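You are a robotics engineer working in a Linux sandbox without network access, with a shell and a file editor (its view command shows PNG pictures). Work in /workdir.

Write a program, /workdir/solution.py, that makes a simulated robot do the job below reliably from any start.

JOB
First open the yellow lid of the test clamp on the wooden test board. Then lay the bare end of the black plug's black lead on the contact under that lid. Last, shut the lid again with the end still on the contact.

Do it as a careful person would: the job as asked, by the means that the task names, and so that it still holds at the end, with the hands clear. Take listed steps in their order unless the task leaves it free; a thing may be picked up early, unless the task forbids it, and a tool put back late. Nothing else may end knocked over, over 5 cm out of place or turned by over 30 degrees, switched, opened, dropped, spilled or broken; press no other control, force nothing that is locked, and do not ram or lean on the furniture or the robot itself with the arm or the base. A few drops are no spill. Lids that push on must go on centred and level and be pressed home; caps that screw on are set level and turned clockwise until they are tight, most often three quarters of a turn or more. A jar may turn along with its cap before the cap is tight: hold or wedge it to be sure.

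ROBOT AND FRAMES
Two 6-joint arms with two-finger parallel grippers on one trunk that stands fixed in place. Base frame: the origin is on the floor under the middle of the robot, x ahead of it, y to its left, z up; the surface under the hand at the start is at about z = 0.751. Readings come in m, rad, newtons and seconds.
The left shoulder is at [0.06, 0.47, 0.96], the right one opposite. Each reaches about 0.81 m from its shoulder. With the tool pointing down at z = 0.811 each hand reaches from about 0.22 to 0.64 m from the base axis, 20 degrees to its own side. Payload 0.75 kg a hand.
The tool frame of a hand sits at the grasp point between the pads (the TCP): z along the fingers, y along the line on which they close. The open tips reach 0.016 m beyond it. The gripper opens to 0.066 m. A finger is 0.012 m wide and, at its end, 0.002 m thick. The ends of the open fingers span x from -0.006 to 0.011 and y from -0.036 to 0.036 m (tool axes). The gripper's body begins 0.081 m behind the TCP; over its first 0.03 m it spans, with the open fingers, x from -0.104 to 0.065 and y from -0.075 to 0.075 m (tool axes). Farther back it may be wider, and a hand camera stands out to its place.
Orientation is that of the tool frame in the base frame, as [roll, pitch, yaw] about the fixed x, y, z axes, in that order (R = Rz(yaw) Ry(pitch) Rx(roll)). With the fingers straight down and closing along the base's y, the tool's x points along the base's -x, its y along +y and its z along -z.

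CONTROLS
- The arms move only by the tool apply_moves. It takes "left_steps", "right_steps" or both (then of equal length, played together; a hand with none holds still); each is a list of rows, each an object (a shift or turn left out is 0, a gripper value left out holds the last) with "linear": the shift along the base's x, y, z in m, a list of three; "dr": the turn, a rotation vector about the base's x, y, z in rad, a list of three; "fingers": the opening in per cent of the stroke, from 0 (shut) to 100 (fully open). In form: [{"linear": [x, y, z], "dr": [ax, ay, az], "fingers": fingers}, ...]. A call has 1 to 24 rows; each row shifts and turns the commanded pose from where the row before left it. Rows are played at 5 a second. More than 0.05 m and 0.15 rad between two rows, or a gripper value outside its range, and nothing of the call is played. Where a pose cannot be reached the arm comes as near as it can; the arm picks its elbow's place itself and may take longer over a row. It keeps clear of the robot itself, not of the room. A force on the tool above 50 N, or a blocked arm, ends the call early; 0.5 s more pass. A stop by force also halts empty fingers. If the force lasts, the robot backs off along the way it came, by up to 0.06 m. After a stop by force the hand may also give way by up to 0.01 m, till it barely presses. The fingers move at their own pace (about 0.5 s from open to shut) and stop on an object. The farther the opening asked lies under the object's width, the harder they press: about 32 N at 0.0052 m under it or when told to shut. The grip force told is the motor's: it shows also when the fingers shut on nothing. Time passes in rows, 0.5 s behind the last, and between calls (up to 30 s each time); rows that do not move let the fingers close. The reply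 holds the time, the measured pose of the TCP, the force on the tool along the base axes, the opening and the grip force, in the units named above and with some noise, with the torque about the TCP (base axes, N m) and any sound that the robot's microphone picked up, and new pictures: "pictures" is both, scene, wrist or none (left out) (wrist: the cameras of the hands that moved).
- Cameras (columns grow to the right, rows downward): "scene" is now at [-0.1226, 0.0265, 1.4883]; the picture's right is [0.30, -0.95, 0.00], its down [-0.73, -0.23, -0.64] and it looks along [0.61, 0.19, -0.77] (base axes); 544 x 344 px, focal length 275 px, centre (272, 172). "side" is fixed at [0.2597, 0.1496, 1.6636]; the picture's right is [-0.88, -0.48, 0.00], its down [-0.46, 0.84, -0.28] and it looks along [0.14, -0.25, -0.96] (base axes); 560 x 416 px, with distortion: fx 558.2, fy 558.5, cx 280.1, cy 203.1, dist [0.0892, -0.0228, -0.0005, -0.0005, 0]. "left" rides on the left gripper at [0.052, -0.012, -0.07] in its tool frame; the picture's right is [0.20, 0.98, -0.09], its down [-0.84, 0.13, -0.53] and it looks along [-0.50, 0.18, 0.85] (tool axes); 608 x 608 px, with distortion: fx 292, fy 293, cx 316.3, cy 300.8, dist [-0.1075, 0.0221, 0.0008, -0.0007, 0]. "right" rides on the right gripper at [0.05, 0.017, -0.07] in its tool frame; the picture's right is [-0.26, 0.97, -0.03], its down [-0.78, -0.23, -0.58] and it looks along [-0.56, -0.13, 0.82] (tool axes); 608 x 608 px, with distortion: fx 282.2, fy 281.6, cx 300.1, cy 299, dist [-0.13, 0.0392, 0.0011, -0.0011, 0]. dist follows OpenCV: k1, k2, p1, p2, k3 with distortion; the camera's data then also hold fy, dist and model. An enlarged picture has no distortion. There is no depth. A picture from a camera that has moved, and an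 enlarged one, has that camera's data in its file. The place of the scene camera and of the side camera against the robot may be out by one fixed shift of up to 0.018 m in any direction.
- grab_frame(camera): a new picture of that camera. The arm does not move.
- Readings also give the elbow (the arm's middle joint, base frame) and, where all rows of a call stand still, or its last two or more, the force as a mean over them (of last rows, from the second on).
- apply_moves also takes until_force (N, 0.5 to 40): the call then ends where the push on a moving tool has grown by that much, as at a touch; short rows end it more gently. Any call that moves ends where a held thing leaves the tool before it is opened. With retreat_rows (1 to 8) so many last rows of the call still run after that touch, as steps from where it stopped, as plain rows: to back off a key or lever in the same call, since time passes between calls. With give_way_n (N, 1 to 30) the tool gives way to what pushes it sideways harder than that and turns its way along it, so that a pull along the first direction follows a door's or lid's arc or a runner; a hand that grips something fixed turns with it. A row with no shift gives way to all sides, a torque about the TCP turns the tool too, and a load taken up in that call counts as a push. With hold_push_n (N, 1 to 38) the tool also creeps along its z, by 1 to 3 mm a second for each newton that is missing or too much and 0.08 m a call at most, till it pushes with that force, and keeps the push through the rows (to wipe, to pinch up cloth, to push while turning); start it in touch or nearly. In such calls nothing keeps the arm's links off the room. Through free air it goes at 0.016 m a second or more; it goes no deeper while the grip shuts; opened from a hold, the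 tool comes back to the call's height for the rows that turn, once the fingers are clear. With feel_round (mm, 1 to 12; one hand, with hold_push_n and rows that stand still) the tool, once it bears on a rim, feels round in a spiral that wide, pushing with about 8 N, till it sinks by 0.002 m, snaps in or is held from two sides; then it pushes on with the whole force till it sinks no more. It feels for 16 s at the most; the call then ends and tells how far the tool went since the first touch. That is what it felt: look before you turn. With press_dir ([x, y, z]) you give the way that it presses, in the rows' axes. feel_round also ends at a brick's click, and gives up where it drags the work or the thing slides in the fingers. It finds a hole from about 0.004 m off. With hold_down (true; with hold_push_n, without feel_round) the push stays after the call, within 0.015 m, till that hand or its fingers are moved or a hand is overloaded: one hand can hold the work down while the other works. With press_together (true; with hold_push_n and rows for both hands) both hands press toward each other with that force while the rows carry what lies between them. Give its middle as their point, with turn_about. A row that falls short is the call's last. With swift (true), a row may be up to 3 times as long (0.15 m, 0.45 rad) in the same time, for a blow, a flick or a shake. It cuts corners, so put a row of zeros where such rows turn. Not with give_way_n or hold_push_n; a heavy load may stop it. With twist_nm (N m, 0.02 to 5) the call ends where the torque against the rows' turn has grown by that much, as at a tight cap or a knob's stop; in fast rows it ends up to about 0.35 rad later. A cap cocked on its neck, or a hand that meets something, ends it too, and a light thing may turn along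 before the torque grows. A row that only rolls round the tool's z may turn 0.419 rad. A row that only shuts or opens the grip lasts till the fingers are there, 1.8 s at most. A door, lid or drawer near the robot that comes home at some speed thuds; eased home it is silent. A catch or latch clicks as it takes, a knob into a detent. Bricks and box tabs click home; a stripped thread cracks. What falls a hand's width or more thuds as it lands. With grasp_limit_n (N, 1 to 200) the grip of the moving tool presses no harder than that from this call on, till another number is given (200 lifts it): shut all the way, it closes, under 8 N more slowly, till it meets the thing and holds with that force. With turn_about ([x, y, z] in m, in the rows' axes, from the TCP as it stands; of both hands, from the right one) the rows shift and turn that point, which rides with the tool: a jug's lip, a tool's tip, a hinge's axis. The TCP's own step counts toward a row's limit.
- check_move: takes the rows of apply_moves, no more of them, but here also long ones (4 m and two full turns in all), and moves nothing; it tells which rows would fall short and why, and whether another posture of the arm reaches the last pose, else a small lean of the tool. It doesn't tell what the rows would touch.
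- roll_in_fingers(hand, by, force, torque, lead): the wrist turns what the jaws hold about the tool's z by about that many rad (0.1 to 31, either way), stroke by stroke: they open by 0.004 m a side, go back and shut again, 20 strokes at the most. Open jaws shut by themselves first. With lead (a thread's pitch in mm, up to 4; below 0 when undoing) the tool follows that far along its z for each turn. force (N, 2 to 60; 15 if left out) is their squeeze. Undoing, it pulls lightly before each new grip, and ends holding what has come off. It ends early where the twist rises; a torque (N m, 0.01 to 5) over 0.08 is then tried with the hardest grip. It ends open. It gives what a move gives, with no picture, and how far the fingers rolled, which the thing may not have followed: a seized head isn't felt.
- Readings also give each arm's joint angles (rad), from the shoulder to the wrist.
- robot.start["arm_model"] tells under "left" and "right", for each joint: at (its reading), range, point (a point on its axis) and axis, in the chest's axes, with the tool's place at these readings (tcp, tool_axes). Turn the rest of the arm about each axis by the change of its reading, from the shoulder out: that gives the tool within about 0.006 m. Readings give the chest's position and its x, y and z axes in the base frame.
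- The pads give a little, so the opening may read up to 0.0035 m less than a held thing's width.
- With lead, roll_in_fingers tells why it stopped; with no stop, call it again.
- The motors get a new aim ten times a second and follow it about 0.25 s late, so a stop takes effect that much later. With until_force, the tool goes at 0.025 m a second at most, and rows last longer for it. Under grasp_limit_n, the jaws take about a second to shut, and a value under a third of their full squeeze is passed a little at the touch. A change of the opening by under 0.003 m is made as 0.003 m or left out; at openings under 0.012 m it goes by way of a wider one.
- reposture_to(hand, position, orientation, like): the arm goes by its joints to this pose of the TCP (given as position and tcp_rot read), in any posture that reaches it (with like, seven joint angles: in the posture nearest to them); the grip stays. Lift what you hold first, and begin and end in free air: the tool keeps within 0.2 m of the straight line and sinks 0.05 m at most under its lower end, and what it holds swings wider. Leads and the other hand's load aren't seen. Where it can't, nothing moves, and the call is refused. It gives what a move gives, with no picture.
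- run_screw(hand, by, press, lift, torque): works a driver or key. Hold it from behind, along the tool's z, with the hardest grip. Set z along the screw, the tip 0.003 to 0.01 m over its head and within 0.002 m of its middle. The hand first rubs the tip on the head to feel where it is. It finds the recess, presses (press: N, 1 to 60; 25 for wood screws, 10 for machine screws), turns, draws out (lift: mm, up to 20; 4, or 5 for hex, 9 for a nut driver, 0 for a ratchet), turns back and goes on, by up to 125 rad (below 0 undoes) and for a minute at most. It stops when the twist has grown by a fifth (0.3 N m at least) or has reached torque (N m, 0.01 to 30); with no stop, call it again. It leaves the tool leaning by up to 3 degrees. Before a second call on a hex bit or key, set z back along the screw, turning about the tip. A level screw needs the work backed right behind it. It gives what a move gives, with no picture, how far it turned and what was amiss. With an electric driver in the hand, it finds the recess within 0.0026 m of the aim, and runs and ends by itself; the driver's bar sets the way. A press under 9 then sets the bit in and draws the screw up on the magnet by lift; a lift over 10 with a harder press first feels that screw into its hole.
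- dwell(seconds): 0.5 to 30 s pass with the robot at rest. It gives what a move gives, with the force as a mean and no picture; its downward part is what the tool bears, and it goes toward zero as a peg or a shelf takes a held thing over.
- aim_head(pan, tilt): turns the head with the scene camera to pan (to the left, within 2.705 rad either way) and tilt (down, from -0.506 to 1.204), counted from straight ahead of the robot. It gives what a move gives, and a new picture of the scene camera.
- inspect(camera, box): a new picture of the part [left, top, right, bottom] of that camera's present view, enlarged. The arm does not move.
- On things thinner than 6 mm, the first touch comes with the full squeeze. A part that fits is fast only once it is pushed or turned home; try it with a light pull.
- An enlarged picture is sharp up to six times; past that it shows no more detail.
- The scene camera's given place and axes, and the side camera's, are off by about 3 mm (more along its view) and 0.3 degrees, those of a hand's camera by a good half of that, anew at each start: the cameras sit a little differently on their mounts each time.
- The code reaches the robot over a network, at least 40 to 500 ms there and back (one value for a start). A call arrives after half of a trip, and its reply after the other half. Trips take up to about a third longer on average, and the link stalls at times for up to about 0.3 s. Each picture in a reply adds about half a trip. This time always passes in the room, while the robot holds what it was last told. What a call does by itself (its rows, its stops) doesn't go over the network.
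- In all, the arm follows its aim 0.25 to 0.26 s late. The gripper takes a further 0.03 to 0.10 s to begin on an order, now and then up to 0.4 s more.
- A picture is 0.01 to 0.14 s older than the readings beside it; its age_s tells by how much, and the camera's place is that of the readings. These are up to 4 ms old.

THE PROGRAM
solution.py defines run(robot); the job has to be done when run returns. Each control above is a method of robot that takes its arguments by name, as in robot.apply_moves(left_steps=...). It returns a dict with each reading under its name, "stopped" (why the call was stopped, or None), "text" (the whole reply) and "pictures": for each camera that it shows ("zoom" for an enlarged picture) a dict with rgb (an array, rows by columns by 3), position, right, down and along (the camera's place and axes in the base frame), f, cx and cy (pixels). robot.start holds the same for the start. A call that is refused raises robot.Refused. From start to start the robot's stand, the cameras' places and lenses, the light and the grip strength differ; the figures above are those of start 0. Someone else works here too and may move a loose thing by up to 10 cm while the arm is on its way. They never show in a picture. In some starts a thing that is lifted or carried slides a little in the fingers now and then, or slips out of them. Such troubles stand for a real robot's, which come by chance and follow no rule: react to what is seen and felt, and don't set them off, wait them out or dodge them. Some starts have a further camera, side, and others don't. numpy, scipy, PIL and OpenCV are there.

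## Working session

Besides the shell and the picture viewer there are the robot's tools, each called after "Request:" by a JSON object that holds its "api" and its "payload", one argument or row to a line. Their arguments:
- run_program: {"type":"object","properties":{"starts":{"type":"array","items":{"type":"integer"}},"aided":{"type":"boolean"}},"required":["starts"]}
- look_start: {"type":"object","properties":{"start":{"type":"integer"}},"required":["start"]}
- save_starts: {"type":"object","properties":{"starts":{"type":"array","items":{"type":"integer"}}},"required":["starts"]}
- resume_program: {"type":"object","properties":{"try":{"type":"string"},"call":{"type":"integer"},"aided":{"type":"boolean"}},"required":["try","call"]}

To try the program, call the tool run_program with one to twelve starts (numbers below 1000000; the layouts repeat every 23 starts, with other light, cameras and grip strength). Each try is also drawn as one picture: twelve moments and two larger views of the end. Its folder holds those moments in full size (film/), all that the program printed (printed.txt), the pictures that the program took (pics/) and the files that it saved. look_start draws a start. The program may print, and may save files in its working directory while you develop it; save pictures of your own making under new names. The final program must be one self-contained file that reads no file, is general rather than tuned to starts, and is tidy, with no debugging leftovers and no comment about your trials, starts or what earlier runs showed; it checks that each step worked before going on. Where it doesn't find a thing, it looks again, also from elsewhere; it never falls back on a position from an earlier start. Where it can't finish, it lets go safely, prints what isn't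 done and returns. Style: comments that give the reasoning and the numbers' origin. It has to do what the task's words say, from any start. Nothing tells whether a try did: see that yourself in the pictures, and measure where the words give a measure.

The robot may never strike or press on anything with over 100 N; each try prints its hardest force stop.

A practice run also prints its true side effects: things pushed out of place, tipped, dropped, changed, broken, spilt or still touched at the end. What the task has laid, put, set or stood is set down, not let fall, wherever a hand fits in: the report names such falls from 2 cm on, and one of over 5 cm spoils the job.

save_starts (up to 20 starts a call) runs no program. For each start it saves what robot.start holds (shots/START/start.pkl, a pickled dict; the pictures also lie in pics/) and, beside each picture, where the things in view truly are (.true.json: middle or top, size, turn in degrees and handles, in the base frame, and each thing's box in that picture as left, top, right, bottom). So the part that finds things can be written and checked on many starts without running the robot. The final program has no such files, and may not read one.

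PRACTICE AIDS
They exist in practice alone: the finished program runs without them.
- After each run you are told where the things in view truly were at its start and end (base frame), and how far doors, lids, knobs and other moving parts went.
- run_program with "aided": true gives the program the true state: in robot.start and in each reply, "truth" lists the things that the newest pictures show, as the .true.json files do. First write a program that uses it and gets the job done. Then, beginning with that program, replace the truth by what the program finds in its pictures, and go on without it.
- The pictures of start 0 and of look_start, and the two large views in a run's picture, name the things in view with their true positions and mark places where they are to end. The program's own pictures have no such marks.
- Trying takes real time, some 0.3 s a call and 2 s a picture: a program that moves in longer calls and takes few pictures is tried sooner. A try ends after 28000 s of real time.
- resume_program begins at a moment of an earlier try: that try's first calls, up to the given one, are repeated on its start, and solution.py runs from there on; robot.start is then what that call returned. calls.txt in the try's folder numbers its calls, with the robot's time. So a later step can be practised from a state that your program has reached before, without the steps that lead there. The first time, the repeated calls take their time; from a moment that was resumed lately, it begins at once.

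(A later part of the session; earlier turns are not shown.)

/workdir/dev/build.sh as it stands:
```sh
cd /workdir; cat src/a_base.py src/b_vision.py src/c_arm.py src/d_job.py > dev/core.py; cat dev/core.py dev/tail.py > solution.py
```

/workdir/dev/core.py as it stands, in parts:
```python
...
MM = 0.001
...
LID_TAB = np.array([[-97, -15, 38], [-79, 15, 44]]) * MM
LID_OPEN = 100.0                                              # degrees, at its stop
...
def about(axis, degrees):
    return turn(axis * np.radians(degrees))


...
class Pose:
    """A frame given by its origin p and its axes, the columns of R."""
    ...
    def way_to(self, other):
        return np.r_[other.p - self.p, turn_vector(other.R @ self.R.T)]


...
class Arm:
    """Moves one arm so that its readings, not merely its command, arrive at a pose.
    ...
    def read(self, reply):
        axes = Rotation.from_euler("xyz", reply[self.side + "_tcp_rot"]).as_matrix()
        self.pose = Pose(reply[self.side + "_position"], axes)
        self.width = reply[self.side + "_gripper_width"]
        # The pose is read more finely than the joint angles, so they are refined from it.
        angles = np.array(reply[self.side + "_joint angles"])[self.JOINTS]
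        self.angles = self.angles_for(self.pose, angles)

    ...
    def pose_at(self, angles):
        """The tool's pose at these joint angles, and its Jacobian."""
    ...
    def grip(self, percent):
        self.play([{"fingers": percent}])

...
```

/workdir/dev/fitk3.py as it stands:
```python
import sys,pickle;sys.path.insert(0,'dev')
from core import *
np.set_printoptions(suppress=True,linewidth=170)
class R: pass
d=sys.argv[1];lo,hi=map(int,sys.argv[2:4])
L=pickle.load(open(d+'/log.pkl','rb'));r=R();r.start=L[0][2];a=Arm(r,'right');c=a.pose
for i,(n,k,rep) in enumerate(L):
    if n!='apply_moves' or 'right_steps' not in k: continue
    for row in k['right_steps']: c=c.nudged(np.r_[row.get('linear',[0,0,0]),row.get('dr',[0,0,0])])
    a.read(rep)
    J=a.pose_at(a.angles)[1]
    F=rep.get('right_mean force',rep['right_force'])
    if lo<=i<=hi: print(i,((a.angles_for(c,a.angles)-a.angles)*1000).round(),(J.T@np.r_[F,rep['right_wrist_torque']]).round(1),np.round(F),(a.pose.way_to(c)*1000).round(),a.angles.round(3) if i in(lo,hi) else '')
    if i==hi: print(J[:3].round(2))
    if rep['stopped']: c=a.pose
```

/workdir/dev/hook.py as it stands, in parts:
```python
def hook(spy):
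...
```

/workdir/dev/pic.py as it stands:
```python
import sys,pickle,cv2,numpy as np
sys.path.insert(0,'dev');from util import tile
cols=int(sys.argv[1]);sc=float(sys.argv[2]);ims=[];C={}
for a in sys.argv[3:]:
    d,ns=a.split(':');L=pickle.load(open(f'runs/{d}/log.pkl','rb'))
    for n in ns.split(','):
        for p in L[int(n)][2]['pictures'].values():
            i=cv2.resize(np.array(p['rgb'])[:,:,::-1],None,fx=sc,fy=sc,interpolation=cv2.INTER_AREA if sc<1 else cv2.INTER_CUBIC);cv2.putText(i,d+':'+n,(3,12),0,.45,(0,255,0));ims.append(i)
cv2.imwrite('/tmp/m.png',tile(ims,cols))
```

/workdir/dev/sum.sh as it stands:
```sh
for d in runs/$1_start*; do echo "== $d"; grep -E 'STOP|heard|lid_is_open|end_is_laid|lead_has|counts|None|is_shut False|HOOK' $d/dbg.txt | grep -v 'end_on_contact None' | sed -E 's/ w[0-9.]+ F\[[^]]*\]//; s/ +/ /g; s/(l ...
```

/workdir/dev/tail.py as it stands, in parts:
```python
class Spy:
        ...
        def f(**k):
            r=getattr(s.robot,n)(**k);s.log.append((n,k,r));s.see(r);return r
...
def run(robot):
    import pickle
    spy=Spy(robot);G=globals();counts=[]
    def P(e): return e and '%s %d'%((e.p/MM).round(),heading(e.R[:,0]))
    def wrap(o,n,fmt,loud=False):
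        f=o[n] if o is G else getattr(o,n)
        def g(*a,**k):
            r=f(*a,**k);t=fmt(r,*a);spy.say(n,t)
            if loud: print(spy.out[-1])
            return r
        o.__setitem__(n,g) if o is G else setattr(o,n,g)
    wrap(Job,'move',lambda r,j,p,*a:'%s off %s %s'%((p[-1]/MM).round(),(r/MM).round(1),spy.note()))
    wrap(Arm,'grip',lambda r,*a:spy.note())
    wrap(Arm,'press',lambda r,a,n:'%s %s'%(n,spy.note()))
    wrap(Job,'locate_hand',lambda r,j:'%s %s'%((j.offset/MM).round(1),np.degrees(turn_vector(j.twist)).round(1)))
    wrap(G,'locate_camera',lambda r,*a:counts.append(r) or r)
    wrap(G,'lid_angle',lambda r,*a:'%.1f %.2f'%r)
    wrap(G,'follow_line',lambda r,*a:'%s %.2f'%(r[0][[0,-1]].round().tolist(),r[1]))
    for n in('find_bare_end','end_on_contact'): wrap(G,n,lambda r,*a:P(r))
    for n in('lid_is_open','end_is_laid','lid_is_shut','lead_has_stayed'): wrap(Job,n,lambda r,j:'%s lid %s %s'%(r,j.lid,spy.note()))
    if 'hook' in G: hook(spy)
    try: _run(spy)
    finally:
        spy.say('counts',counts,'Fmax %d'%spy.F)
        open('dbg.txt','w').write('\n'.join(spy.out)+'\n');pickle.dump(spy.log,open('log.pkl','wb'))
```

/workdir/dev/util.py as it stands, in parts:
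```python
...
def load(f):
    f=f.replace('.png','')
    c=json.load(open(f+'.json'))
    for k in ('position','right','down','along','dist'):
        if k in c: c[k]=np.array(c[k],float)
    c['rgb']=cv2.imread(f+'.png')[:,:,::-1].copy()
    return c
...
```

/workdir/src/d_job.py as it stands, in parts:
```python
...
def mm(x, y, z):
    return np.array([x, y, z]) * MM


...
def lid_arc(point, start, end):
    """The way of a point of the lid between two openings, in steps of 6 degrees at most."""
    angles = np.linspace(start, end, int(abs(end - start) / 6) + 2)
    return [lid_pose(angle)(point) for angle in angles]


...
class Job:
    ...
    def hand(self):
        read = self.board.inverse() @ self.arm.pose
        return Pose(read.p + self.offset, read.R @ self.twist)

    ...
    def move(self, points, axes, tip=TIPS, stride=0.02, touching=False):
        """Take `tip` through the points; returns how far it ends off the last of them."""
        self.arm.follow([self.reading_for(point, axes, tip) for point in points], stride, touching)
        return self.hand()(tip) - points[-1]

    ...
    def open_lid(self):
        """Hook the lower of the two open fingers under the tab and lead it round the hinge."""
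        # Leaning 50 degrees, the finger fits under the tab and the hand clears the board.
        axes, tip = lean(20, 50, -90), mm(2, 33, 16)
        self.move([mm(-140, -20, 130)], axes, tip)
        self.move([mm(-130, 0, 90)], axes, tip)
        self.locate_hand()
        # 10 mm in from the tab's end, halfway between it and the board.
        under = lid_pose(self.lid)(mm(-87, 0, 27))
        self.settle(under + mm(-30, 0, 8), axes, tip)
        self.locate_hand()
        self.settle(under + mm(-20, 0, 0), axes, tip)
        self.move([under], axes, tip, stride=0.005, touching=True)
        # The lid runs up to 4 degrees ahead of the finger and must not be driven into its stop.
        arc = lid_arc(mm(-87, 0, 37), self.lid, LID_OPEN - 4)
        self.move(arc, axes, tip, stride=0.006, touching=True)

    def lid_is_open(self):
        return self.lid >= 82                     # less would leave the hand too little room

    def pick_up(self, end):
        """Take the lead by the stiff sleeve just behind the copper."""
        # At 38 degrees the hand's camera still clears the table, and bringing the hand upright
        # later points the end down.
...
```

Request:
{"api": "run_program", "payload": {
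  "starts": [101,100],
  "aided": true
}}

```text
start 101: the program ran to its end; ended at 109 s after 51 calls; force stops 0; side effects: none; picture: runs/016_start101/film.png
truly, at the start (base frame, m): test clamp lid middle [0.475, -0.089, 0.786], turned to -0.0 degrees (shut 0.0, open 100.0); black lead end middle [0.578, -0.229, 0.751], turned 17.0 degrees; test clamp contact top [0.462, -0.088, 0.776], turned -93.0 degrees; blackened bulb middle [0.486, 0.02, 0.838], turned -93.0 degrees; breaker switch middle [0.489, 0.191, 0.818], turned to -28.0 degrees (shut -28.0, open 28.0); black plug lead middle [0.493, -0.306, 0.752]; black plug middle [0.449, -0.429, 0.756], turned 177.0 degrees; white lead end middle [0.514, 0.295, 0.751], turned -101.0 degrees; white plug middle [0.46, 0.342, 0.756], turned 177.0 degrees
truly, at the end (base frame, m): test clamp lid middle [0.475, -0.089, 0.786], turned to -0.0 degrees (shut 0.0, open 100.0); black lead end middle [0.578, -0.229, 0.751], turned 17.0 degrees; test clamp contact top [0.462, -0.088, 0.776], turned -93.0 degrees; black plug middle [0.449, -0.429, 0.756], turned 177.0 degrees; black plug lead middle [0.493, -0.306, 0.752]; white plug middle [0.46, 0.342, 0.756], turned 177.0 degrees; breaker switch middle [0.489, 0.191, 0.818], turned to -28.0 degrees (shut -28.0, open 28.0); white plug lead middle [0.506, 0.412, 0.752]
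truly, parts that move: test clamp lid turns from 0 (shut) to 100 (open) degrees: -0 at the start, -0 to 10.3 on the way, -0 at the end; breaker switch turns from -28 (shut) to 28 (open) degrees: -28 at the start, -28 to -28 on the way, -28 at the end
The hand doesn't get to where it is sent.
Done: the lid is shut, with the bare end on the contact under it.

start 100: the program ran to its end; ended at 125 s after 56 calls; force stops 0; side effects: none; picture: runs/016_start100/film.png
truly, at the start (base frame, m): test clamp lid middle [0.449, -0.011, 0.783], turned to -0.0 degrees (shut 0.0, open 100.0); black lead end middle [0.56, -0.144, 0.748], turned 20.0 degrees; test clamp contact top [0.436, -0.011, 0.773], turned -90.0 degrees; blackened bulb middle [0.454, 0.099, 0.835], turned -90.0 degrees; breaker switch middle [0.448, 0.269, 0.815], turned to -28.0 degrees (shut -28.0, open 28.0); black plug lead middle [0.479, -0.226, 0.749]; black plug middle [0.442, -0.352, 0.753], turned 180.0 degrees; white lead end middle [0.466, 0.375, 0.748], turned -98.0 degrees; white plug middle [0.41, 0.418, 0.753], turned 180.0 degrees
truly, at the end (base frame, m): test clamp lid middle [0.451, -0.011, 0.79], turned to 9.8 degrees (shut 0.0, open 100.0); black lead end middle [0.56, -0.144, 0.748], turned 20.0 degrees; test clamp contact top [0.436, -0.011, 0.773], turned -90.0 degrees; black plug middle [0.442, -0.352, 0.753], turned 180.0 degrees; black plug lead middle [0.479, -0.226, 0.749]; breaker switch middle [0.448, 0.269, 0.815], turned to -28.0 degrees (shut -28.0, open 28.0); white plug middle [0.41, 0.418, 0.753], turned 180.0 degrees; white lead end middle [0.466, 0.375, 0.748], turned -98.0 degrees; blackened bulb middle [0.454, 0.099, 0.835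], turned -90.0 degrees; white plug lead middle [0.452, 0.492, 0.749]
truly, parts that move: test clamp lid turns from 0 (shut) to 100 (open) degrees: -0 at the start, -0 to 10.2 on the way, 9.8 at the end; breaker switch turns from -28 (shut) to 28 (open) degrees: -28 at the start, -28 to -28 on the way, -28 at the end
Done: the lid is shut, with the bare end on the contact under it.
```

```bash
cd /workdir && for s in 101 100; do echo == $s; cat runs/016_start$s/dbg.txt | sed -E 's/ end \[.*rear [0-9]+//; s/ +/ /g' | cut -c1-150 | grep -v locate | awk 'NR>5' | grep -E -B2 'HOOK|STOP' | grep -v '^--'; done
```

```text
== 101
#14 move [-87. 0. 41.] off [-3.6 -1.1 -9.7] w65.9 F[ 11 16 -18] lid 0.1
#15 grip w46.1 F[ 3 5 -9] lid 8.7
#15 HOOK 0 10 [-86.4 1.6 43.9] [ 7. 3. 21.] 0.6
== 100
#15 move [-87. 0. 41.] off [ -2.6 -4.3 -11. ] w66.1 F[ 8 16 -16] lid 0.0
#16 grip w46.2 F[ 2 7 -10] lid 8.9
#16 HOOK 0 10 [-85.1 -0.9 42.9] [ 8. 4. 24.] 0.2
#50 move [-84. 0. 41.] off [ -3.4 -1.5 -12.1] w66.1 F[ 6 16 -19] lid 0.1
#51 grip w46.5 F[-4 0 -9] lid 9.7
#51 HOOK 0.25 10 [-83.3 1.5 43.5] [13. 16. 48.] 1.7
```

```bash
cd /workdir && cat runs/016_start101/dbg.txt | sed -E 's/ end \[.*rear [0-9]+//; s/ +/ /g' | cut -c1-130 | awk 'NR>24' | head -34; python dev/fitk3.py runs/016_start101 28 47 | cut -c1-130 | awk 'NR%3==1' | head -7
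```

```text
#25 move [-64. -15. 49.] off [-0.9 -0.5 -1.5] w65.9 F[2 1 5] lid 2.6
#26 move [-55. -15. 69.] off [1.3 0.5 3. ] w65.9 F[ 0 2 -8] lid 2.6
#27 move [-74. 0. 80.] off [-0.5 0.7 1.2] w65.9 F[13 8 -8] lid 2.6
#28 move [-88. 0. 46.] off [ 0.3 -0.8 0.7] w65.8 F[3 0 8] lid 2.4
#29 press 8 w65.4 F[-4 -5 12] lid 2.2
#30 press 14 w65.3 F[-4 -7 18] lid 2.0
#31 press 20 w64.8 F[-6 -9 24] lid 1.8
#32 heard click
#32 press 26 w64.2 F[-13 -15 36] lid -0.0
#33 press 1 w65.9 F[8 9 8] lid -0.0
#34 move [-88. 0. 69.] off [ -0.9 -6.5 -12.7] w65.9 F[-2 -1 -9] lid -0.0
#35 move [-126. -30. 92.] off [2. 0.7 1.1] w65.9 F[10 9 -8] lid -0.0
#36 move [-146. -70. 162.] off [ 3.3 -0.4 6. ] w65.9 F[11 8 -5] lid -0.0
#37 move [ -60. -300. 330.] off [ 4.2 -21.9 1.5] w65.9 F[-11 -1 -7] lid -0.0
#38 grip w65.9 F[-10 -1 -6] lid -0.0
#39 lid_angle 1.0 0.20
#39 lid_is_shut True lid 1.0 w65.9 F[-10 -1 -6] lid -0.0
#41 move [-140. -20. 130.] off [18.3 10.3 5.8] w65.9 F[ -6 -11 2] lid -0.0
#42 move [-130. 0. 90.] off [12.1 6.9 6.3] w65.9 F[ -8 -10 2] lid -0.0
#43 locate_camera 248
#43 locate_hand [-3.8 10.5 6.2] [-0.3 -2.3 2. ]
#44 move [-117. 0. 37.] off [12.5 12.1 12. ] w65.9 F[ -7 -10 6] lid -0.0
#45 move [-117. 0. 37.] off [ 2.7 13.1 10.5] w65.9 F[ 7 12 -10] lid -0.0
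#46 move [-117. 0. 37.] off [6.3 6.7 2.9] w65.9 F[-4 -7 4] lid -0.0
#47 move [-125. 1. 93.] off [-0.5 2.6 7.2] w65.9 F[ 7 13 -9] lid -0.0
#48 move [-145. -39. 163.] off [-2.4 3.4 0.6] w65.9 F[ 8 10 -6] lid -0.0
#49 move [ -60. -300. 330.] off [-3.8 20.1 9.4] w65.9 F[-14 -2 -9] lid -0.0
#50 grip w65.9 F[-14 -1 -9] lid -0.0
#51 lid_angle 1.0 0.20
#51 lid_is_open False lid 1.0 w65.9 F[-14 -1 -9] lid -0.0
#51 counts [324, 344, 327, 248] Fmax 40
28 [ 11.   8.   4.   0. -26.  -1.] [-1.  -3.9 -2.7  0.5  0.2 -0.1] [ 2. -1.  7.] [ -2.   0.  -7. -20.  -7.  -5.] [ 0.642  0.549  1
31 [ 12.  -6.   1. -86. -23. 113.] [ -0.5 -10.2  -2.2   0.3   1.7  -0.3] [ -9. -11.  24.] [ -5.  -2.  -4. -43.  30. -16.] 
34 [   1.  -49.  -58. -130.   26.  170.] [ 0.5  4.2  2.7 -0.6 -0.5  0. ] [-1.  1. -8.] [10. 10. 35. 23. -2. -5.] 
37 [  1.  34. -94.  17.  69.  30.] [ 0.1  1.4  4.6  0.1  2.5 -0. ] [-12.  -2.  -8.] [  5.   5.  16.  20.  12. -27.] 
41 [   6.   -5.  -68.  113.   26. -101.] [-1.9 -0.9  2.9  0.7  1.9  0.1] [ -6. -11.   3.] [  3.  10.  17.  17.  14. -21.] 
45 [   5.  -50.  -48.  148.    1. -132.] [ 1.1  3.2 -1.8 -0.5 -1.3 -0.1] [ 7. 11. -9.] [  4.  10.  31.  33.   5. -26.] 
[[-0.38 -0.05 -0.16 -0.03  0.11  0.  ]
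```

```bash
cd /workdir && python - <<'EOF'
p='src/d_job.py';s=open(p).read()
s=s.replace('''        # The lid runs up to 4 degrees ahead of the finger and must not be driven into its stop.
        arc = lid_arc(mm(-87, 0, 37), self.lid, LID_OPEN - 4)
        self.move(arc, axes, tip, stride=0.006, touching=True)
''','''        # The lid runs up to 4 degrees ahead of the finger and must not be driven into its stop.
        arc = lid_arc(mm(-87, 0, 37), self.lid, LID_OPEN - 4)
        self.move(arc[:3], axes, tip, stride=0.006, touching=True)
        if self.hand()(tip)[2] < LID_TAB[0, 2]:
            # The catch holds, and may take more than the soft arm can lift. A 10 mm stroke of
            # the finger springs it, as the joints' friction then backs the arm up.
            self.arm.grip(70)
            self.arm.grip(100)
        self.move(arc[3:], axes, tip, stride=0.006, touching=True)
''')
open(p,'w').write(s)
p='dev/tail.py';s=open(p).read()
s=s.replace("    if 'hook' in G: hook(spy)\n","""    fol=[];f0=Arm.follow
    def follow(a,poses,stride,touching=False):
        f0(a,poses,stride,touching)
        if a.side=='right': fol.append((len(spy.log)-1,a.command.p,a.command.R,a.angles.copy(),a.lead.copy(),a.wanted.copy(),touching))
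    Arm.follow=follow
    if 'hook' in G: hook(spy)
""").replace("pickle.dump(spy.log,open('log.pkl','wb'))","pickle.dump(spy.log,open('log.pkl','wb'));pickle.dump(fol,open('fol.pkl','wb'))")
open(p,'w').write(s)
EOF
sh dev/build.sh; du -sh runs; df -h . | tail -1
```

```text
1.3G	runs
/dev/vda        252G  2.9G   79G   4% /
```

Request:
{"api": "run_program", "payload": {
  "starts": [101,109,110,111],
  "aided": true
}}

```text
start 101: the program ran to its end; ended at 159 s after 78 calls; force stops 0; side effects: none; picture: runs/017_start101/film.png
truly, at the start (base frame, m): test clamp lid middle [0.475, -0.089, 0.786], turned to -0.0 degrees (shut 0.0, open 100.0); black lead end middle [0.578, -0.229, 0.751], turned 17.0 degrees; test clamp contact top [0.462, -0.088, 0.776], turned -93.0 degrees; blackened bulb middle [0.486, 0.02, 0.838], turned -93.0 degrees; breaker switch middle [0.489, 0.191, 0.818], turned to -28.0 degrees (shut -28.0, open 28.0); black plug lead middle [0.493, -0.306, 0.752]; black plug middle [0.449, -0.429, 0.756], turned 177.0 degrees; white lead end middle [0.514, 0.295, 0.751], turned -101.0 degrees; white plug middle [0.46, 0.342, 0.756], turned 177.0 degrees
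truly, at the end (base frame, m): test clamp lid middle [0.475, -0.089, 0.786], turned to 0.1 degrees (shut 0.0, open 100.0); black lead end middle [0.456, -0.087, 0.778], turned 47.0 degrees; test clamp contact top [0.462, -0.088, 0.776], turned -93.0 degrees; black plug middle [0.434, -0.326, 0.756], turned -166.0 degrees; black plug lead middle [0.422, -0.195, 0.763]; breaker switch middle [0.489, 0.191, 0.818], turned to -28.0 degrees (shut -28.0, open 28.0); white plug middle [0.46, 0.342, 0.756], turned 177.0 degrees; white plug lead middle [0.506, 0.412, 0.752]
truly, parts that move: test clamp lid turns from 0 (shut) to 100 (open) degrees: -0 at the start, -0 to 98.9 on the way, 0.1 at the end; breaker switch turns from -28 (shut) to 28 (open) degrees: -28 at the start, -28 to -28 on the way, -28 at the end
Done: the lid is shut, with the bare end on the contact under it.

start 109: the program ran to its end; ended at 153 s after 69 calls; force stops 0; side effects: none; picture: runs/017_start109/film.png
truly, at the start (base frame, m): test clamp lid middle [0.441, -0.012, 0.797], turned to 15.5 degrees (shut 0.0, open 100.0); black lead end middle [0.562, -0.132, 0.751], turned 27.0 degrees; test clamp contact top [0.425, -0.013, 0.777], turned -84.0 degrees; blackened bulb middle [0.429, 0.098, 0.839], turned -84.0 degrees; breaker switch middle [0.404, 0.266, 0.819], turned to -28.0 degrees (shut -28.0, open 28.0); black plug lead middle [0.492, -0.223, 0.753]; black plug middle [0.469, -0.351, 0.757], turned -174.0 degrees; white lead end middle [0.41, 0.374, 0.751], turned -92.0 degrees; white plug middle [0.349, 0.41, 0.757], turned -174.0 degrees
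truly, at the end (base frame, m): test clamp lid middle [0.437, -0.012, 0.787], turned to 0.4 degrees (shut 0.0, open 100.0); black lead end middle [0.418, -0.013, 0.778], turned 56.0 degrees; test clamp contact top [0.425, -0.013, 0.777], turned -84.0 degrees; black plug middle [0.437, -0.252, 0.757], turned -154.0 degrees; breaker switch middle [0.404, 0.266, 0.819], turned to -28.0 degrees (shut -28.0, open 28.0); black plug lead middle [0.402, -0.126, 0.763]; white plug middle [0.349, 0.41, 0.757], turned -174.0 degrees; white lead end middle [0.41, 0.374, 0.751], turned -92.0 degrees; blackened bulb middle [0.429, 0.098, 0.839], turned -84.0 degrees; white plug lead middle [0.382, 0.487, 0.752]
truly, parts that move: test clamp lid turns from 0 (shut) to 100 (open) degrees: 15.5 at the start, 0.1 to 99.7 on the way, 0.4 at the end; breaker switch turns from -28 (shut) to 28 (open) degrees: -28 at the start, -28 to -28 on the way, -28 at the end
Done: the lid is shut, with the bare end on the contact under it.

start 110: the program ran to its end; ended at 146 s after 72 calls; force stops 0; side effects: none; picture: runs/017_start110/film.png
truly, at the start (base frame, m): test clamp lid middle [0.45, -0.035, 0.805], turned to 15.0 degrees (shut 0.0, open 100.0); black lead end middle [0.563, -0.163, 0.76], turned 23.0 degrees; test clamp contact top [0.434, -0.035, 0.785], turned -87.0 degrees; blackened bulb middle [0.446, 0.075, 0.847], turned -87.0 degrees; breaker switch middle [0.431, 0.245, 0.827], turned to -28.0 degrees (shut -28.0, open 28.0); white lead end middle [0.445, 0.352, 0.76], turned -95.0 degrees; black plug lead middle [0.486, -0.249, 0.761]; white plug middle [0.387, 0.392, 0.765], turned -177.0 degrees; black plug middle [0.456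, -0.376, 0.765], turned -177.0 degrees; white plug lead middle [0.425, 0.467, 0.761]
truly, at the end (base frame, m): test clamp lid middle [0.446, -0.035, 0.795], turned to 0.1 degrees (shut 0.0, open 100.0); black lead end middle [0.429, -0.037, 0.787], turned 50.0 degrees; test clamp contact top [0.434, -0.035, 0.785], turned -87.0 degrees; black plug middle [0.429, -0.274, 0.765], turned -154.0 degrees; breaker switch middle [0.431, 0.245, 0.827], turned to -28.0 degrees (shut -28.0, open 28.0); black plug lead middle [0.401, -0.146, 0.772]; white plug middle [0.387, 0.392, 0.765], turned -177.0 degrees; white lead end middle [0.445, 0.352, 0.76], turned -95.0 degrees; white plug lead middle [0.425, 0.467, 0.761]; blackened bulb middle [0.446, 0.075, 0.847], turned -87.0 degrees
truly, parts that move: test clamp lid turns from 0 (shut) to 100 (open) degrees: 15 at the start, 0.1 to 94.8 on the way, 0.1 at the end; breaker switch turns from -28 (shut) to 28 (open) degrees: -28 at the start, -28 to -28 on the way, -28 at the end
Done: the lid is shut, with the bare end on the contact under it.

start 111: the program crashed; ended at 197 s after 101 calls; force stops 0; side effects: the hand isn't clear of clamp lid; picture: runs/017_start111/film.png
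truly, at the start (base frame, m): test clamp lid middle [0.455, -0.067, 0.796], turned to -0.0 degrees (shut 0.0, open 100.0); black lead end middle [0.556, -0.208, 0.761], turned 16.0 degrees; test clamp contact top [0.442, -0.066, 0.786], turned -94.0 degrees; blackened bulb middle [0.467, 0.043, 0.848], turned -94.0 degrees; breaker switch middle [0.472, 0.213, 0.829], turned to -28.0 degrees (shut -28.0, open 28.0); black plug lead middle [0.47, -0.284, 0.762]; black plug middle [0.424, -0.406, 0.766], turned 176.0 degrees; white lead end middle [0.498, 0.317, 0.761], turned -102.0 degrees; white plug middle [0.446, 0.364, 0.766], turned 176.0 degrees; white plug lead middle [0.492, 0.434, 0.762]
truly, at the end (base frame, m): test clamp lid middle [0.509, -0.071, 0.831], turned to 97.7 degrees (shut 0.0, open 100.0); black lead end middle [0.433, -0.063, 0.791], turned 44.0 degrees; test clamp contact top [0.442, -0.066, 0.786], turned -94.0 degrees; blackened bulb middle [0.467, 0.043, 0.848], turned -94.0 degrees; black plug lead middle [0.394, -0.169, 0.772]; black sign panel offcut middle [0.791, -0.027, 0.761], turned -94.0 degrees; black plug middle [0.411, -0.298, 0.766], turned -157.0 degrees; breaker switch middle [0.472, 0.213, 0.829], turned to -28.0 degrees (shut -28.0, open 28.0); white plug middle [0.446, 0.364, 0.766], turned 176.0 degrees; white lead end middle [0.498, 0.317, 0.761], turned -102.0 degrees; white plug lead middle [0.492, 0.434, 0.762]
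truly, parts that move: test clamp lid turns from 0 (shut) to 100 (open) degrees: -0 at the start, -0 to 97.7 on the way, 97.7 at the end; breaker switch turns from -28 (shut) to 28 (open) degrees: -28 at the start, -28 to -28 on the way, -28 at the end
The hand's camera doesn't recognise the place.
The hand's camera doesn't recognise the place.
The hand's camera doesn't recognise the place.
Traceback (most recent call last):
  File "solution.py", line 976, in run
    try: _run(spy)
         ~~~~^^^^^
  File "solution.py", line 918, in run
    job.work()
    ~~~~~~~~^^
  File "solution.py", line 904, in work
    if not self.attempt(self.open_lid, self.lid_is_open, 4):
           ~~~~~~~~~~~~^^^^^^^^^^^^^^^^^^^^^^^^^^^^^^^^^^^^
  File "solution.py", line 888, in attempt
    runs_through(step)
    ~~~~~~~~~~~~^^^^^^
  File "solution.py", line 616, in runs_through
    action()
    ~~~~~~^^
  File "solution.py", line 786, in open_lid
    self.move(arc[3:], axes, tip, stride=0.006, touching=True)
    ~~~~~~~~~^^^^^^^^^^^^^^^^^^^^^^^^^^^^^^^^^^^^^^^^^^^^^^^^^
  File "solution.py", line 957, in g
    r=f(*a,**k);t=fmt(r,*a);spy.say(n,t)
  File "solution.py", line 723, in move
    return self.hand()(tip) - points[-1]
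                              ~~~~~~^^^^
IndexError: list index out of range
```

```bash
cd /workdir && sh dev/sum.sh 017; cat > dev/fol.py <<'EOF'
import sys,pickle;sys.path.insert(0,'dev')
from core import *
np.set_printoptions(suppress=True,linewidth=170)
class R: pass
for d in sys.argv[1:]:
    L=pickle.load(open(d+'/log.pkl','rb'));r=R();r.start=L[0][2];a=Arm(r,'right')
    F=pickle.load(open(d+'/fol.pkl','rb'))
    firstpress=min(i for i,(n,k,rep) in enumerate(L) if 'hold_push_n' in k)
    F=[f for f in F if not f[6] and f[0]<firstpress]
    joint=np.array([np.linalg.norm(a.pose_at(f[3])[0].p-a.pose_at(f[5])[0].p) for f in F[1:]])*1000
    o='%s now rms %.1f max %.1f |'%(d[-8:],np.sqrt((joint**2).mean()),joint.max())
    for s in (10,0,-10,-20,-36):
        S=np.array([0,s,0,0,0,0])/1000
        off=np.array([a.pose_at(f[3]+f[4]+S)[0].way_to(Pose(f[1],f[2])) for f in F])*1000
        e=np.linalg.norm(np.diff(off[:,:3],axis=0),axis=1);o+=' %d: %.1f %.1f;'%(s,np.sqrt((e**2).mean()),e.max())
        if s==0: m=off.mean(0).round(),off.std(0).round(1)
    print(o,*m)
EOF
python dev/fol.py runs/017_start*
```

```text
== runs/017_start101
#25 lid_is_open True lid 98.5 lid 98.9;#56 end_is_laid True lid 98.5 lid 98.9 end [-60 2 31] 49 3 rear 30;#70 heard click;#78 lead_has_stayed True lid 1.0 lid 0.1 end [-61 2 29] 50 0 rear 29;#78 counts [318, 344, 116, 117, 242, 274] Fmax 37;#70 press 26 w64.0 F[-11 -13  34]
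== runs/017_start109
#22 lid_is_open True lid 97.5 lid 98.4;#50 end_is_laid True lid 97.5 lid 98.4 end [-60 0 30] 50 3 rear 29;#61 heard click;#69 lead_has_stayed True lid 0.5 lid 0.4 end [-61 0 28] 50 0 rear 28;#69 counts [464, 386, 159, 123, 390, 310] Fmax 25;#61 press 8 w65.3 F[-1 -5 14]
== runs/017_start110
#22 lid_is_open True lid 91.0 lid 92.1;#52 end_is_laid True lid 91.0 lid 92.1 end [-60 -1 30] 47 1 rear 29;#64 heard click;#72 lead_has_stayed True lid 1.0 lid 0.1 end [-60 -1 29] 47 0 rear 29;#72 counts [305, 316, 143, 115, 324, 281] Fmax 19;#64 press 8 w65.4 F[-5 -8 12]
== runs/017_start111
#21 lid_is_open True lid 94.0 lid 95.5;#48 end_is_laid True lid 94.0 lid 95.5 end [-64 3 31] 48 8 rear 29;#60 lid_is_shut False lid 94.0 lid 95.5 end [-64 3 31] 48 8 rear 29;#72 lid_is_shut False lid 94.0 lid 95.5 end [-64 3 31] 48 8 rear 29;#84 lid_is_shut False lid 94.0 lid 95.5 end [-64 3 31] 48 8 rear 29;#101 counts [513, 277, 179, 142, 309, 9, 20, 10, 27, 8, 11, 6, 12, 12, 15, 40, 15, 34, 89] Fmax 20;
start101 now rms 3.9 max 10.9 | 10: 5.0 13.0; 0: 4.0 10.2; -10: 3.2 7.8; -20: 2.6 6.2; -36: 2.8 6.7; [  3.   2.   8.   6. -24.  -7.] [2.  1.5 2.8 8.1 9.3 3.9]
start109 now rms 5.0 max 13.9 | 10: 5.7 13.2; 0: 4.6 10.1; -10: 3.5 7.2; -20: 2.6 4.9; -36: 2.2 5.4; [  3.   3.   9.  10. -30.  -8.] [ 2.   1.5  3.4 12.6  9.7  4.3]
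start110 now rms 5.0 max 13.3 | 10: 5.3 14.5; 0: 4.3 11.4; -10: 3.3 8.4; -20: 2.5 5.8; -36: 2.3 4.2; [  3.   3.   8.   9. -27.  -9.] [ 1.9  1.7  2.9 11.6  7.4  4.5]Traceback (most recent call last):
  File "/workdir/dev/fol.py", line 8, in <module>
    firstpress=min(i for i,(n,k,rep) in enumerate(L) if 'hold_push_n' in k)
ValueError: min() iterable argument is empty
```

```bash
cd /workdir && grep -E '#(4[6-9]|5[0-6]) ' runs/017_start111/dbg.txt | sed -E 's/ end \[.*rear [0-9]+//; s/ +/ /g' | cut -c1-110; grep locate_hand runs/017_start111/dbg.txt; python dev/pic.py 3 0.8 017_start111:46,50,52
```

```text
#46 lid_angle 94.0 0.23
#47 end_on_contact [-64. -0. 29.] 41
#48 follow_line [[110.0, 291.0], [125.0, 505.0]] 0.69
#48 follow_line [[435.0, 174.0], [660.0, 175.0]] 0.18
#48 end_is_laid True lid 94.0 w65.8 F[ 3 2 -7] lid 95.5
#49 move [ 0. -85. 130.] off [ -8.6 -2.1 -11.6] w65.8 F[-11 -7 4] lid 95.5
#50 locate_camera 9
#51 move [ -42. -103. 160.] off [-0.1 0.3 2.7] w65.8 F[16 6 -4] lid 95.5
#52 locate_camera 20
#53 move [ -43. -127. 198.] off [1.5 1.2 2.2] w65.8 F[-1 0 -9] lid 95.5
#54 locate_camera 10
#55 move [ -43. -150. 236.] off [1. 1. 0.6] w65.8 F[ 0 1 -8] lid 95.5
#56 move [ -43. -180. 268.] off [-0.2 -0. 1.1] w65.8 F[ 0 2 -10] lid 95.5
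#9 locate_hand [ -5.8 -31.6  -4. ] [-6.2  1.3  9.2]
#11 locate_hand [ -0.1 -38.5  -4.6] [-6.3  2.6  8.9]
#24 locate_hand [ -8.3 -28.5   3.7] [-3.2  3.3 10.3]
#26 locate_hand [ -7.3 -32.1   5.4] [-1.9  2.7 10.9]
#36 locate_hand [  1.5 -16.7  15.6] [-3.8 -3.2 10.2]
#89 locate_hand [  1.6 -38.3  12.7] [-11.3  -5.9  12.6]
#96 locate_hand [ -2.8 -34.1 -10.5] [-7.6 -0.3  7.9]
```

View /tmp/m.png

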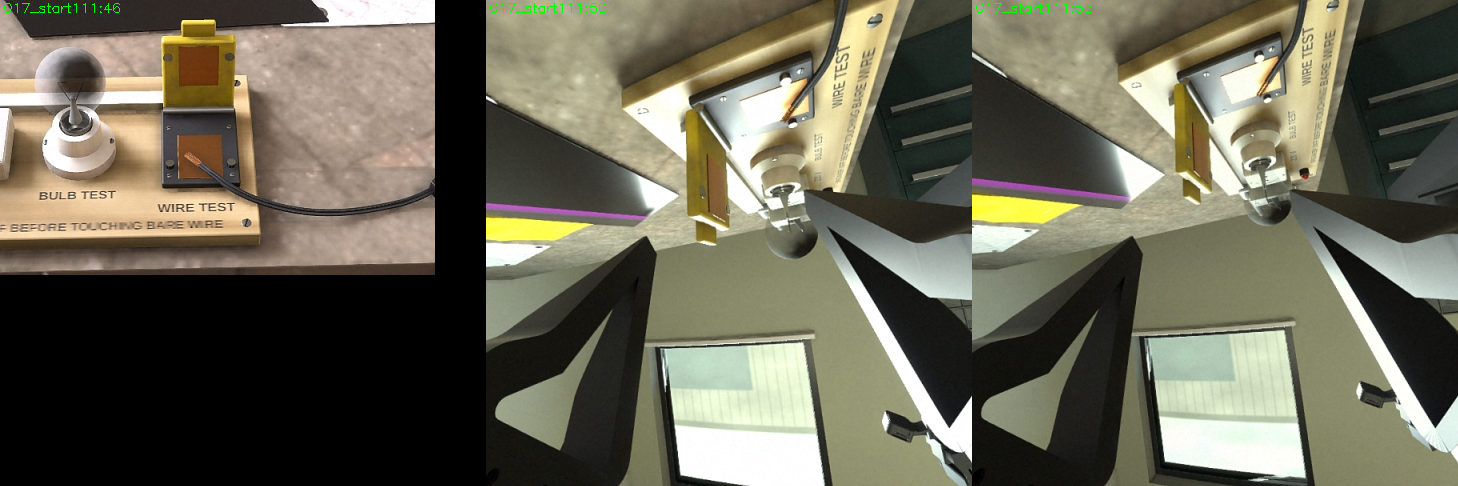

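```bash
cd /workdir && cat > dev/cal.py <<'EOF'
import sys,pickle,re,glob,os;sys.path.insert(0,'dev')
from core import *
np.set_printoptions(suppress=True,linewidth=170)
class R: pass
if not os.path.exists('/tmp/cal.pkl'):
  ALL={}
  for d in sorted(glob.glob('runs/01[0347]_start*')):
    L=pickle.load(open(d+'/log.pkl','rb'));r=R();r.start=L[0][2];a=Arm(r,'right')
    T={t['name']:t for l in L[:8] for t in l[2].get('truth') or []}
    Rb=about(Z,T['test clamp contact']['yaw']+90);obs=[]
    for line in open(d+'/dbg.txt'):
        m=re.match(r'#(\d+) locate_hand \[(.*)\] \[(.*)\]',line)
        if not m: continue
        i=int(m[1]);off=np.array(m[2].split(),float)*MM;tw=np.radians(np.array(m[3].split(),float))
        a.read(L[i-1][2]);obs.append((a.angles.copy(),a.pose.p,a.pose.R,a.pose_at(a.angles)[1],np.r_[Rb@off,a.pose.R@tw],tw))
    ALL[d]=obs[:6] if '111' not in d else obs[:5]
  pickle.dump(ALL,open('/tmp/cal.pkl','wb'))
ALL=pickle.load(open('/tmp/cal.pkl','rb'))
def fit(obs,prior,noise):
    A=np.vstack([np.c_[o[3],np.eye(6)]*prior/noise[:,None] for o in obs]);b=np.concatenate([o[4]/noise for o in obs])
    return prior*np.linalg.solve(A.T@A+np.eye(12),A.T@b)
if __name__=='__main__':
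    noise=np.r_[[1*MM]*3,[np.radians(.4)]*3]
    prior=np.r_[np.radians([2,2,2,3,3,3]),[8*MM]*3,[np.radians(.3)]*3]
    X_=[];res=[]
    for d,obs in ALL.items():
        x=fit(obs,prior,noise);X_.append(x);res+=[o[4]-np.c_[o[3],np.eye(6)]@x for o in obs]
    X_=np.array(X_);print('mean',np.degrees(X_[:,:6].mean(0)).round(1),(X_[:,6:9].mean(0)/MM).round(1),'std',np.degrees(X_[:,:6].std(0)).round(1),(X_[:,6:9].std(0)/MM).round(1));print('last',np.degrees(x[:6]).round(1),x[6:9].round(3));print('res',(np.std(res,0)*1000).round(1))
    for pr in ([2,2,2,3,3,3],[.7,.7,.7,2.5,2.5,2.5],[.4,.4,.4,2.5,2.5,2.5]):
      prior[:6]=np.radians(pr)
      for k in (2,4,5):
        E=[]
        for d,obs in ALL.items():
            if k>=len(obs): continue
            x=fit(obs[:k],prior,noise);e=obs[k][4]-np.c_[obs[k][3],np.eye(6)]@x
            E.append([np.linalg.norm(obs[k][4][:3]-obs[k-1][4][:3])/MM,np.degrees(np.linalg.norm(obs[k][5]-obs[k-1][5])),np.linalg.norm(e[:3])/MM,np.degrees(np.linalg.norm(e[3:]))])
        print(pr,k,'carry/model mean',np.mean(E,0).round(1),'max',np.max(E,0).round(1))
    print('first',np.array([[np.linalg.norm(o[0][4][:3])/MM,np.degrees(np.linalg.norm(o[0][4][3:]))] for o in ALL.values()]).T.round())
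EOF
python dev/cal.py
```

```text
mean [-0.4 -0.4  0.5  0.3 -0.2  0.4] [-0.9  3.1  6.8] std [0.8 0.5 0.5 2.7 1.3 2.4] [6.7 6.7 4. ]
last [-3.3 -0.3  0.1  9.  -2.8 -0.3] [-0.016 -0.013  0.01 ]
res [1.  0.6 0.9 2.7 4.4 2.4]
[2, 2, 2, 3, 3, 3] 2 carry/model mean [6.7 0.9 3.7 0.9] max [15.4  3.5  6.6  2.2]
[2, 2, 2, 3, 3, 3] 4 carry/model mean [5.3 1.7 1.8 0.5] max [20.5  6.2  4.1  1.2]
[2, 2, 2, 3, 3, 3] 5 carry/model mean [6.1 2.7 3.5 0.8] max [9.6 4.9 7.2 1.3]
[0.7, 0.7, 0.7, 2.5, 2.5, 2.5] 2 carry/model mean [6.7 0.9 3.6 0.7] max [15.4  3.5  7.   1.8]
[0.7, 0.7, 0.7, 2.5, 2.5, 2.5] 4 carry/model mean [5.3 1.7 2.  0.5] max [20.5  6.2  4.3  1.2]
[0.7, 0.7, 0.7, 2.5, 2.5, 2.5] 5 carry/model mean [6.1 2.7 3.4 0.7] max [9.6 4.9 6.8 1.3]
[0.4, 0.4, 0.4, 2.5, 2.5, 2.5] 2 carry/model mean [6.7 0.9 3.7 0.6] max [15.4  3.5  8.6  1.4]
[0.4, 0.4, 0.4, 2.5, 2.5, 2.5] 4 carry/model mean [5.3 1.7 2.2 0.6] max [20.5  6.2  6.   1.6]
[0.4, 0.4, 0.4, 2.5, 2.5, 2.5] 5 carry/model mean [6.1 2.7 3.3 0.8] max [9.6 4.9 6.6 1.3]
first [[ 9. 10. 15. 21. 19. 15.  9.  7. 12. 18. 14. 13.  7. 14. 11. 22.  9. 21.  8. 17. 16. 12. 13. 27. 15. 32.]
 [ 6.  1.  2.  2.  3.  4.  6.  6.  1.  3.  3.  3.  4.  2.  3.  4.  3.  3.  4.  5.  3.  7.  3.  5.  2. 11.]]
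```

```bash
cd /workdir && cp -r src src_v2 && python - <<'EOF'
import pickle,numpy as np
ALL=pickle.load(open('/tmp/cal.pkl','rb'))
print('q5 min per posture',[np.round(min(abs(o[k][0][4]) for o in ALL.values() if len(o)>k),2) for k in range(6)])
print(np.round(sorted(o[5][0][4] for o in ALL.values() if len(o)>5),2))
print(np.round([o[5][0][3] for o in ALL.values() if len(o)>5],1))
import glob
for d in glob.glob('runs/017_start*'):
    F=pickle.load(open(d+'/fol.pkl','rb'));print(d[-3:],[(f[0],round(float(f[3][4]),2),round(float(f[3][3]),1)) for f in F if abs(f[3][4])<0.3][:14])
EOF
```

```text
q5 min per posture [np.float64(0.48), np.float64(0.44), np.float64(0.25), np.float64(0.14), np.float64(0.4), np.float64(0.28)]
[0.28 0.67 0.69 0.69 0.7  0.7  0.72 0.73 0.74 0.77 0.78 0.81 0.82 0.83
 0.84 0.84 0.84 0.9  0.91 0.92 0.92 0.92 0.92 0.92 0.93]
[ 0.8  0.9  0.9  1.   0.9  1.1  0.8  0.8  0.9  0.9  0.9 -0.7  1.   1.1
  1.   1.   1.2  1.   1.1  1.   1.1  0.9  0.9  0.8  1. ]
111 [(28, 0.29, -1.3), (29, 0.28, -1.3), (30, 0.28, -1.3), (31, 0.27, -1.4), (33, 0.28, -1.1)]
110 [(26, 0.2, -0.4), (29, 0.15, -0.7), (30, 0.17, -0.6), (31, 0.16, -0.6), (32, 0.14, -0.7), (33, 0.13, -0.7), (34, 0.13, -0.7), (35, 0.13, -0.8), (37, 0.16, -0.5)]
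101 [(29, 0.26, -0.8), (32, 0.23, -1.0), (33, 0.24, -1.0), (34, 0.23, -1.1), (35, 0.23, -1.1), (36, 0.22, -1.1), (38, 0.26, -0.9)]
109 [(30, 0.27, -0.4), (31, 0.26, -0.4), (32, 0.25, -0.4), (33, 0.25, -0.5), (35, 0.29, -0.4)]
```

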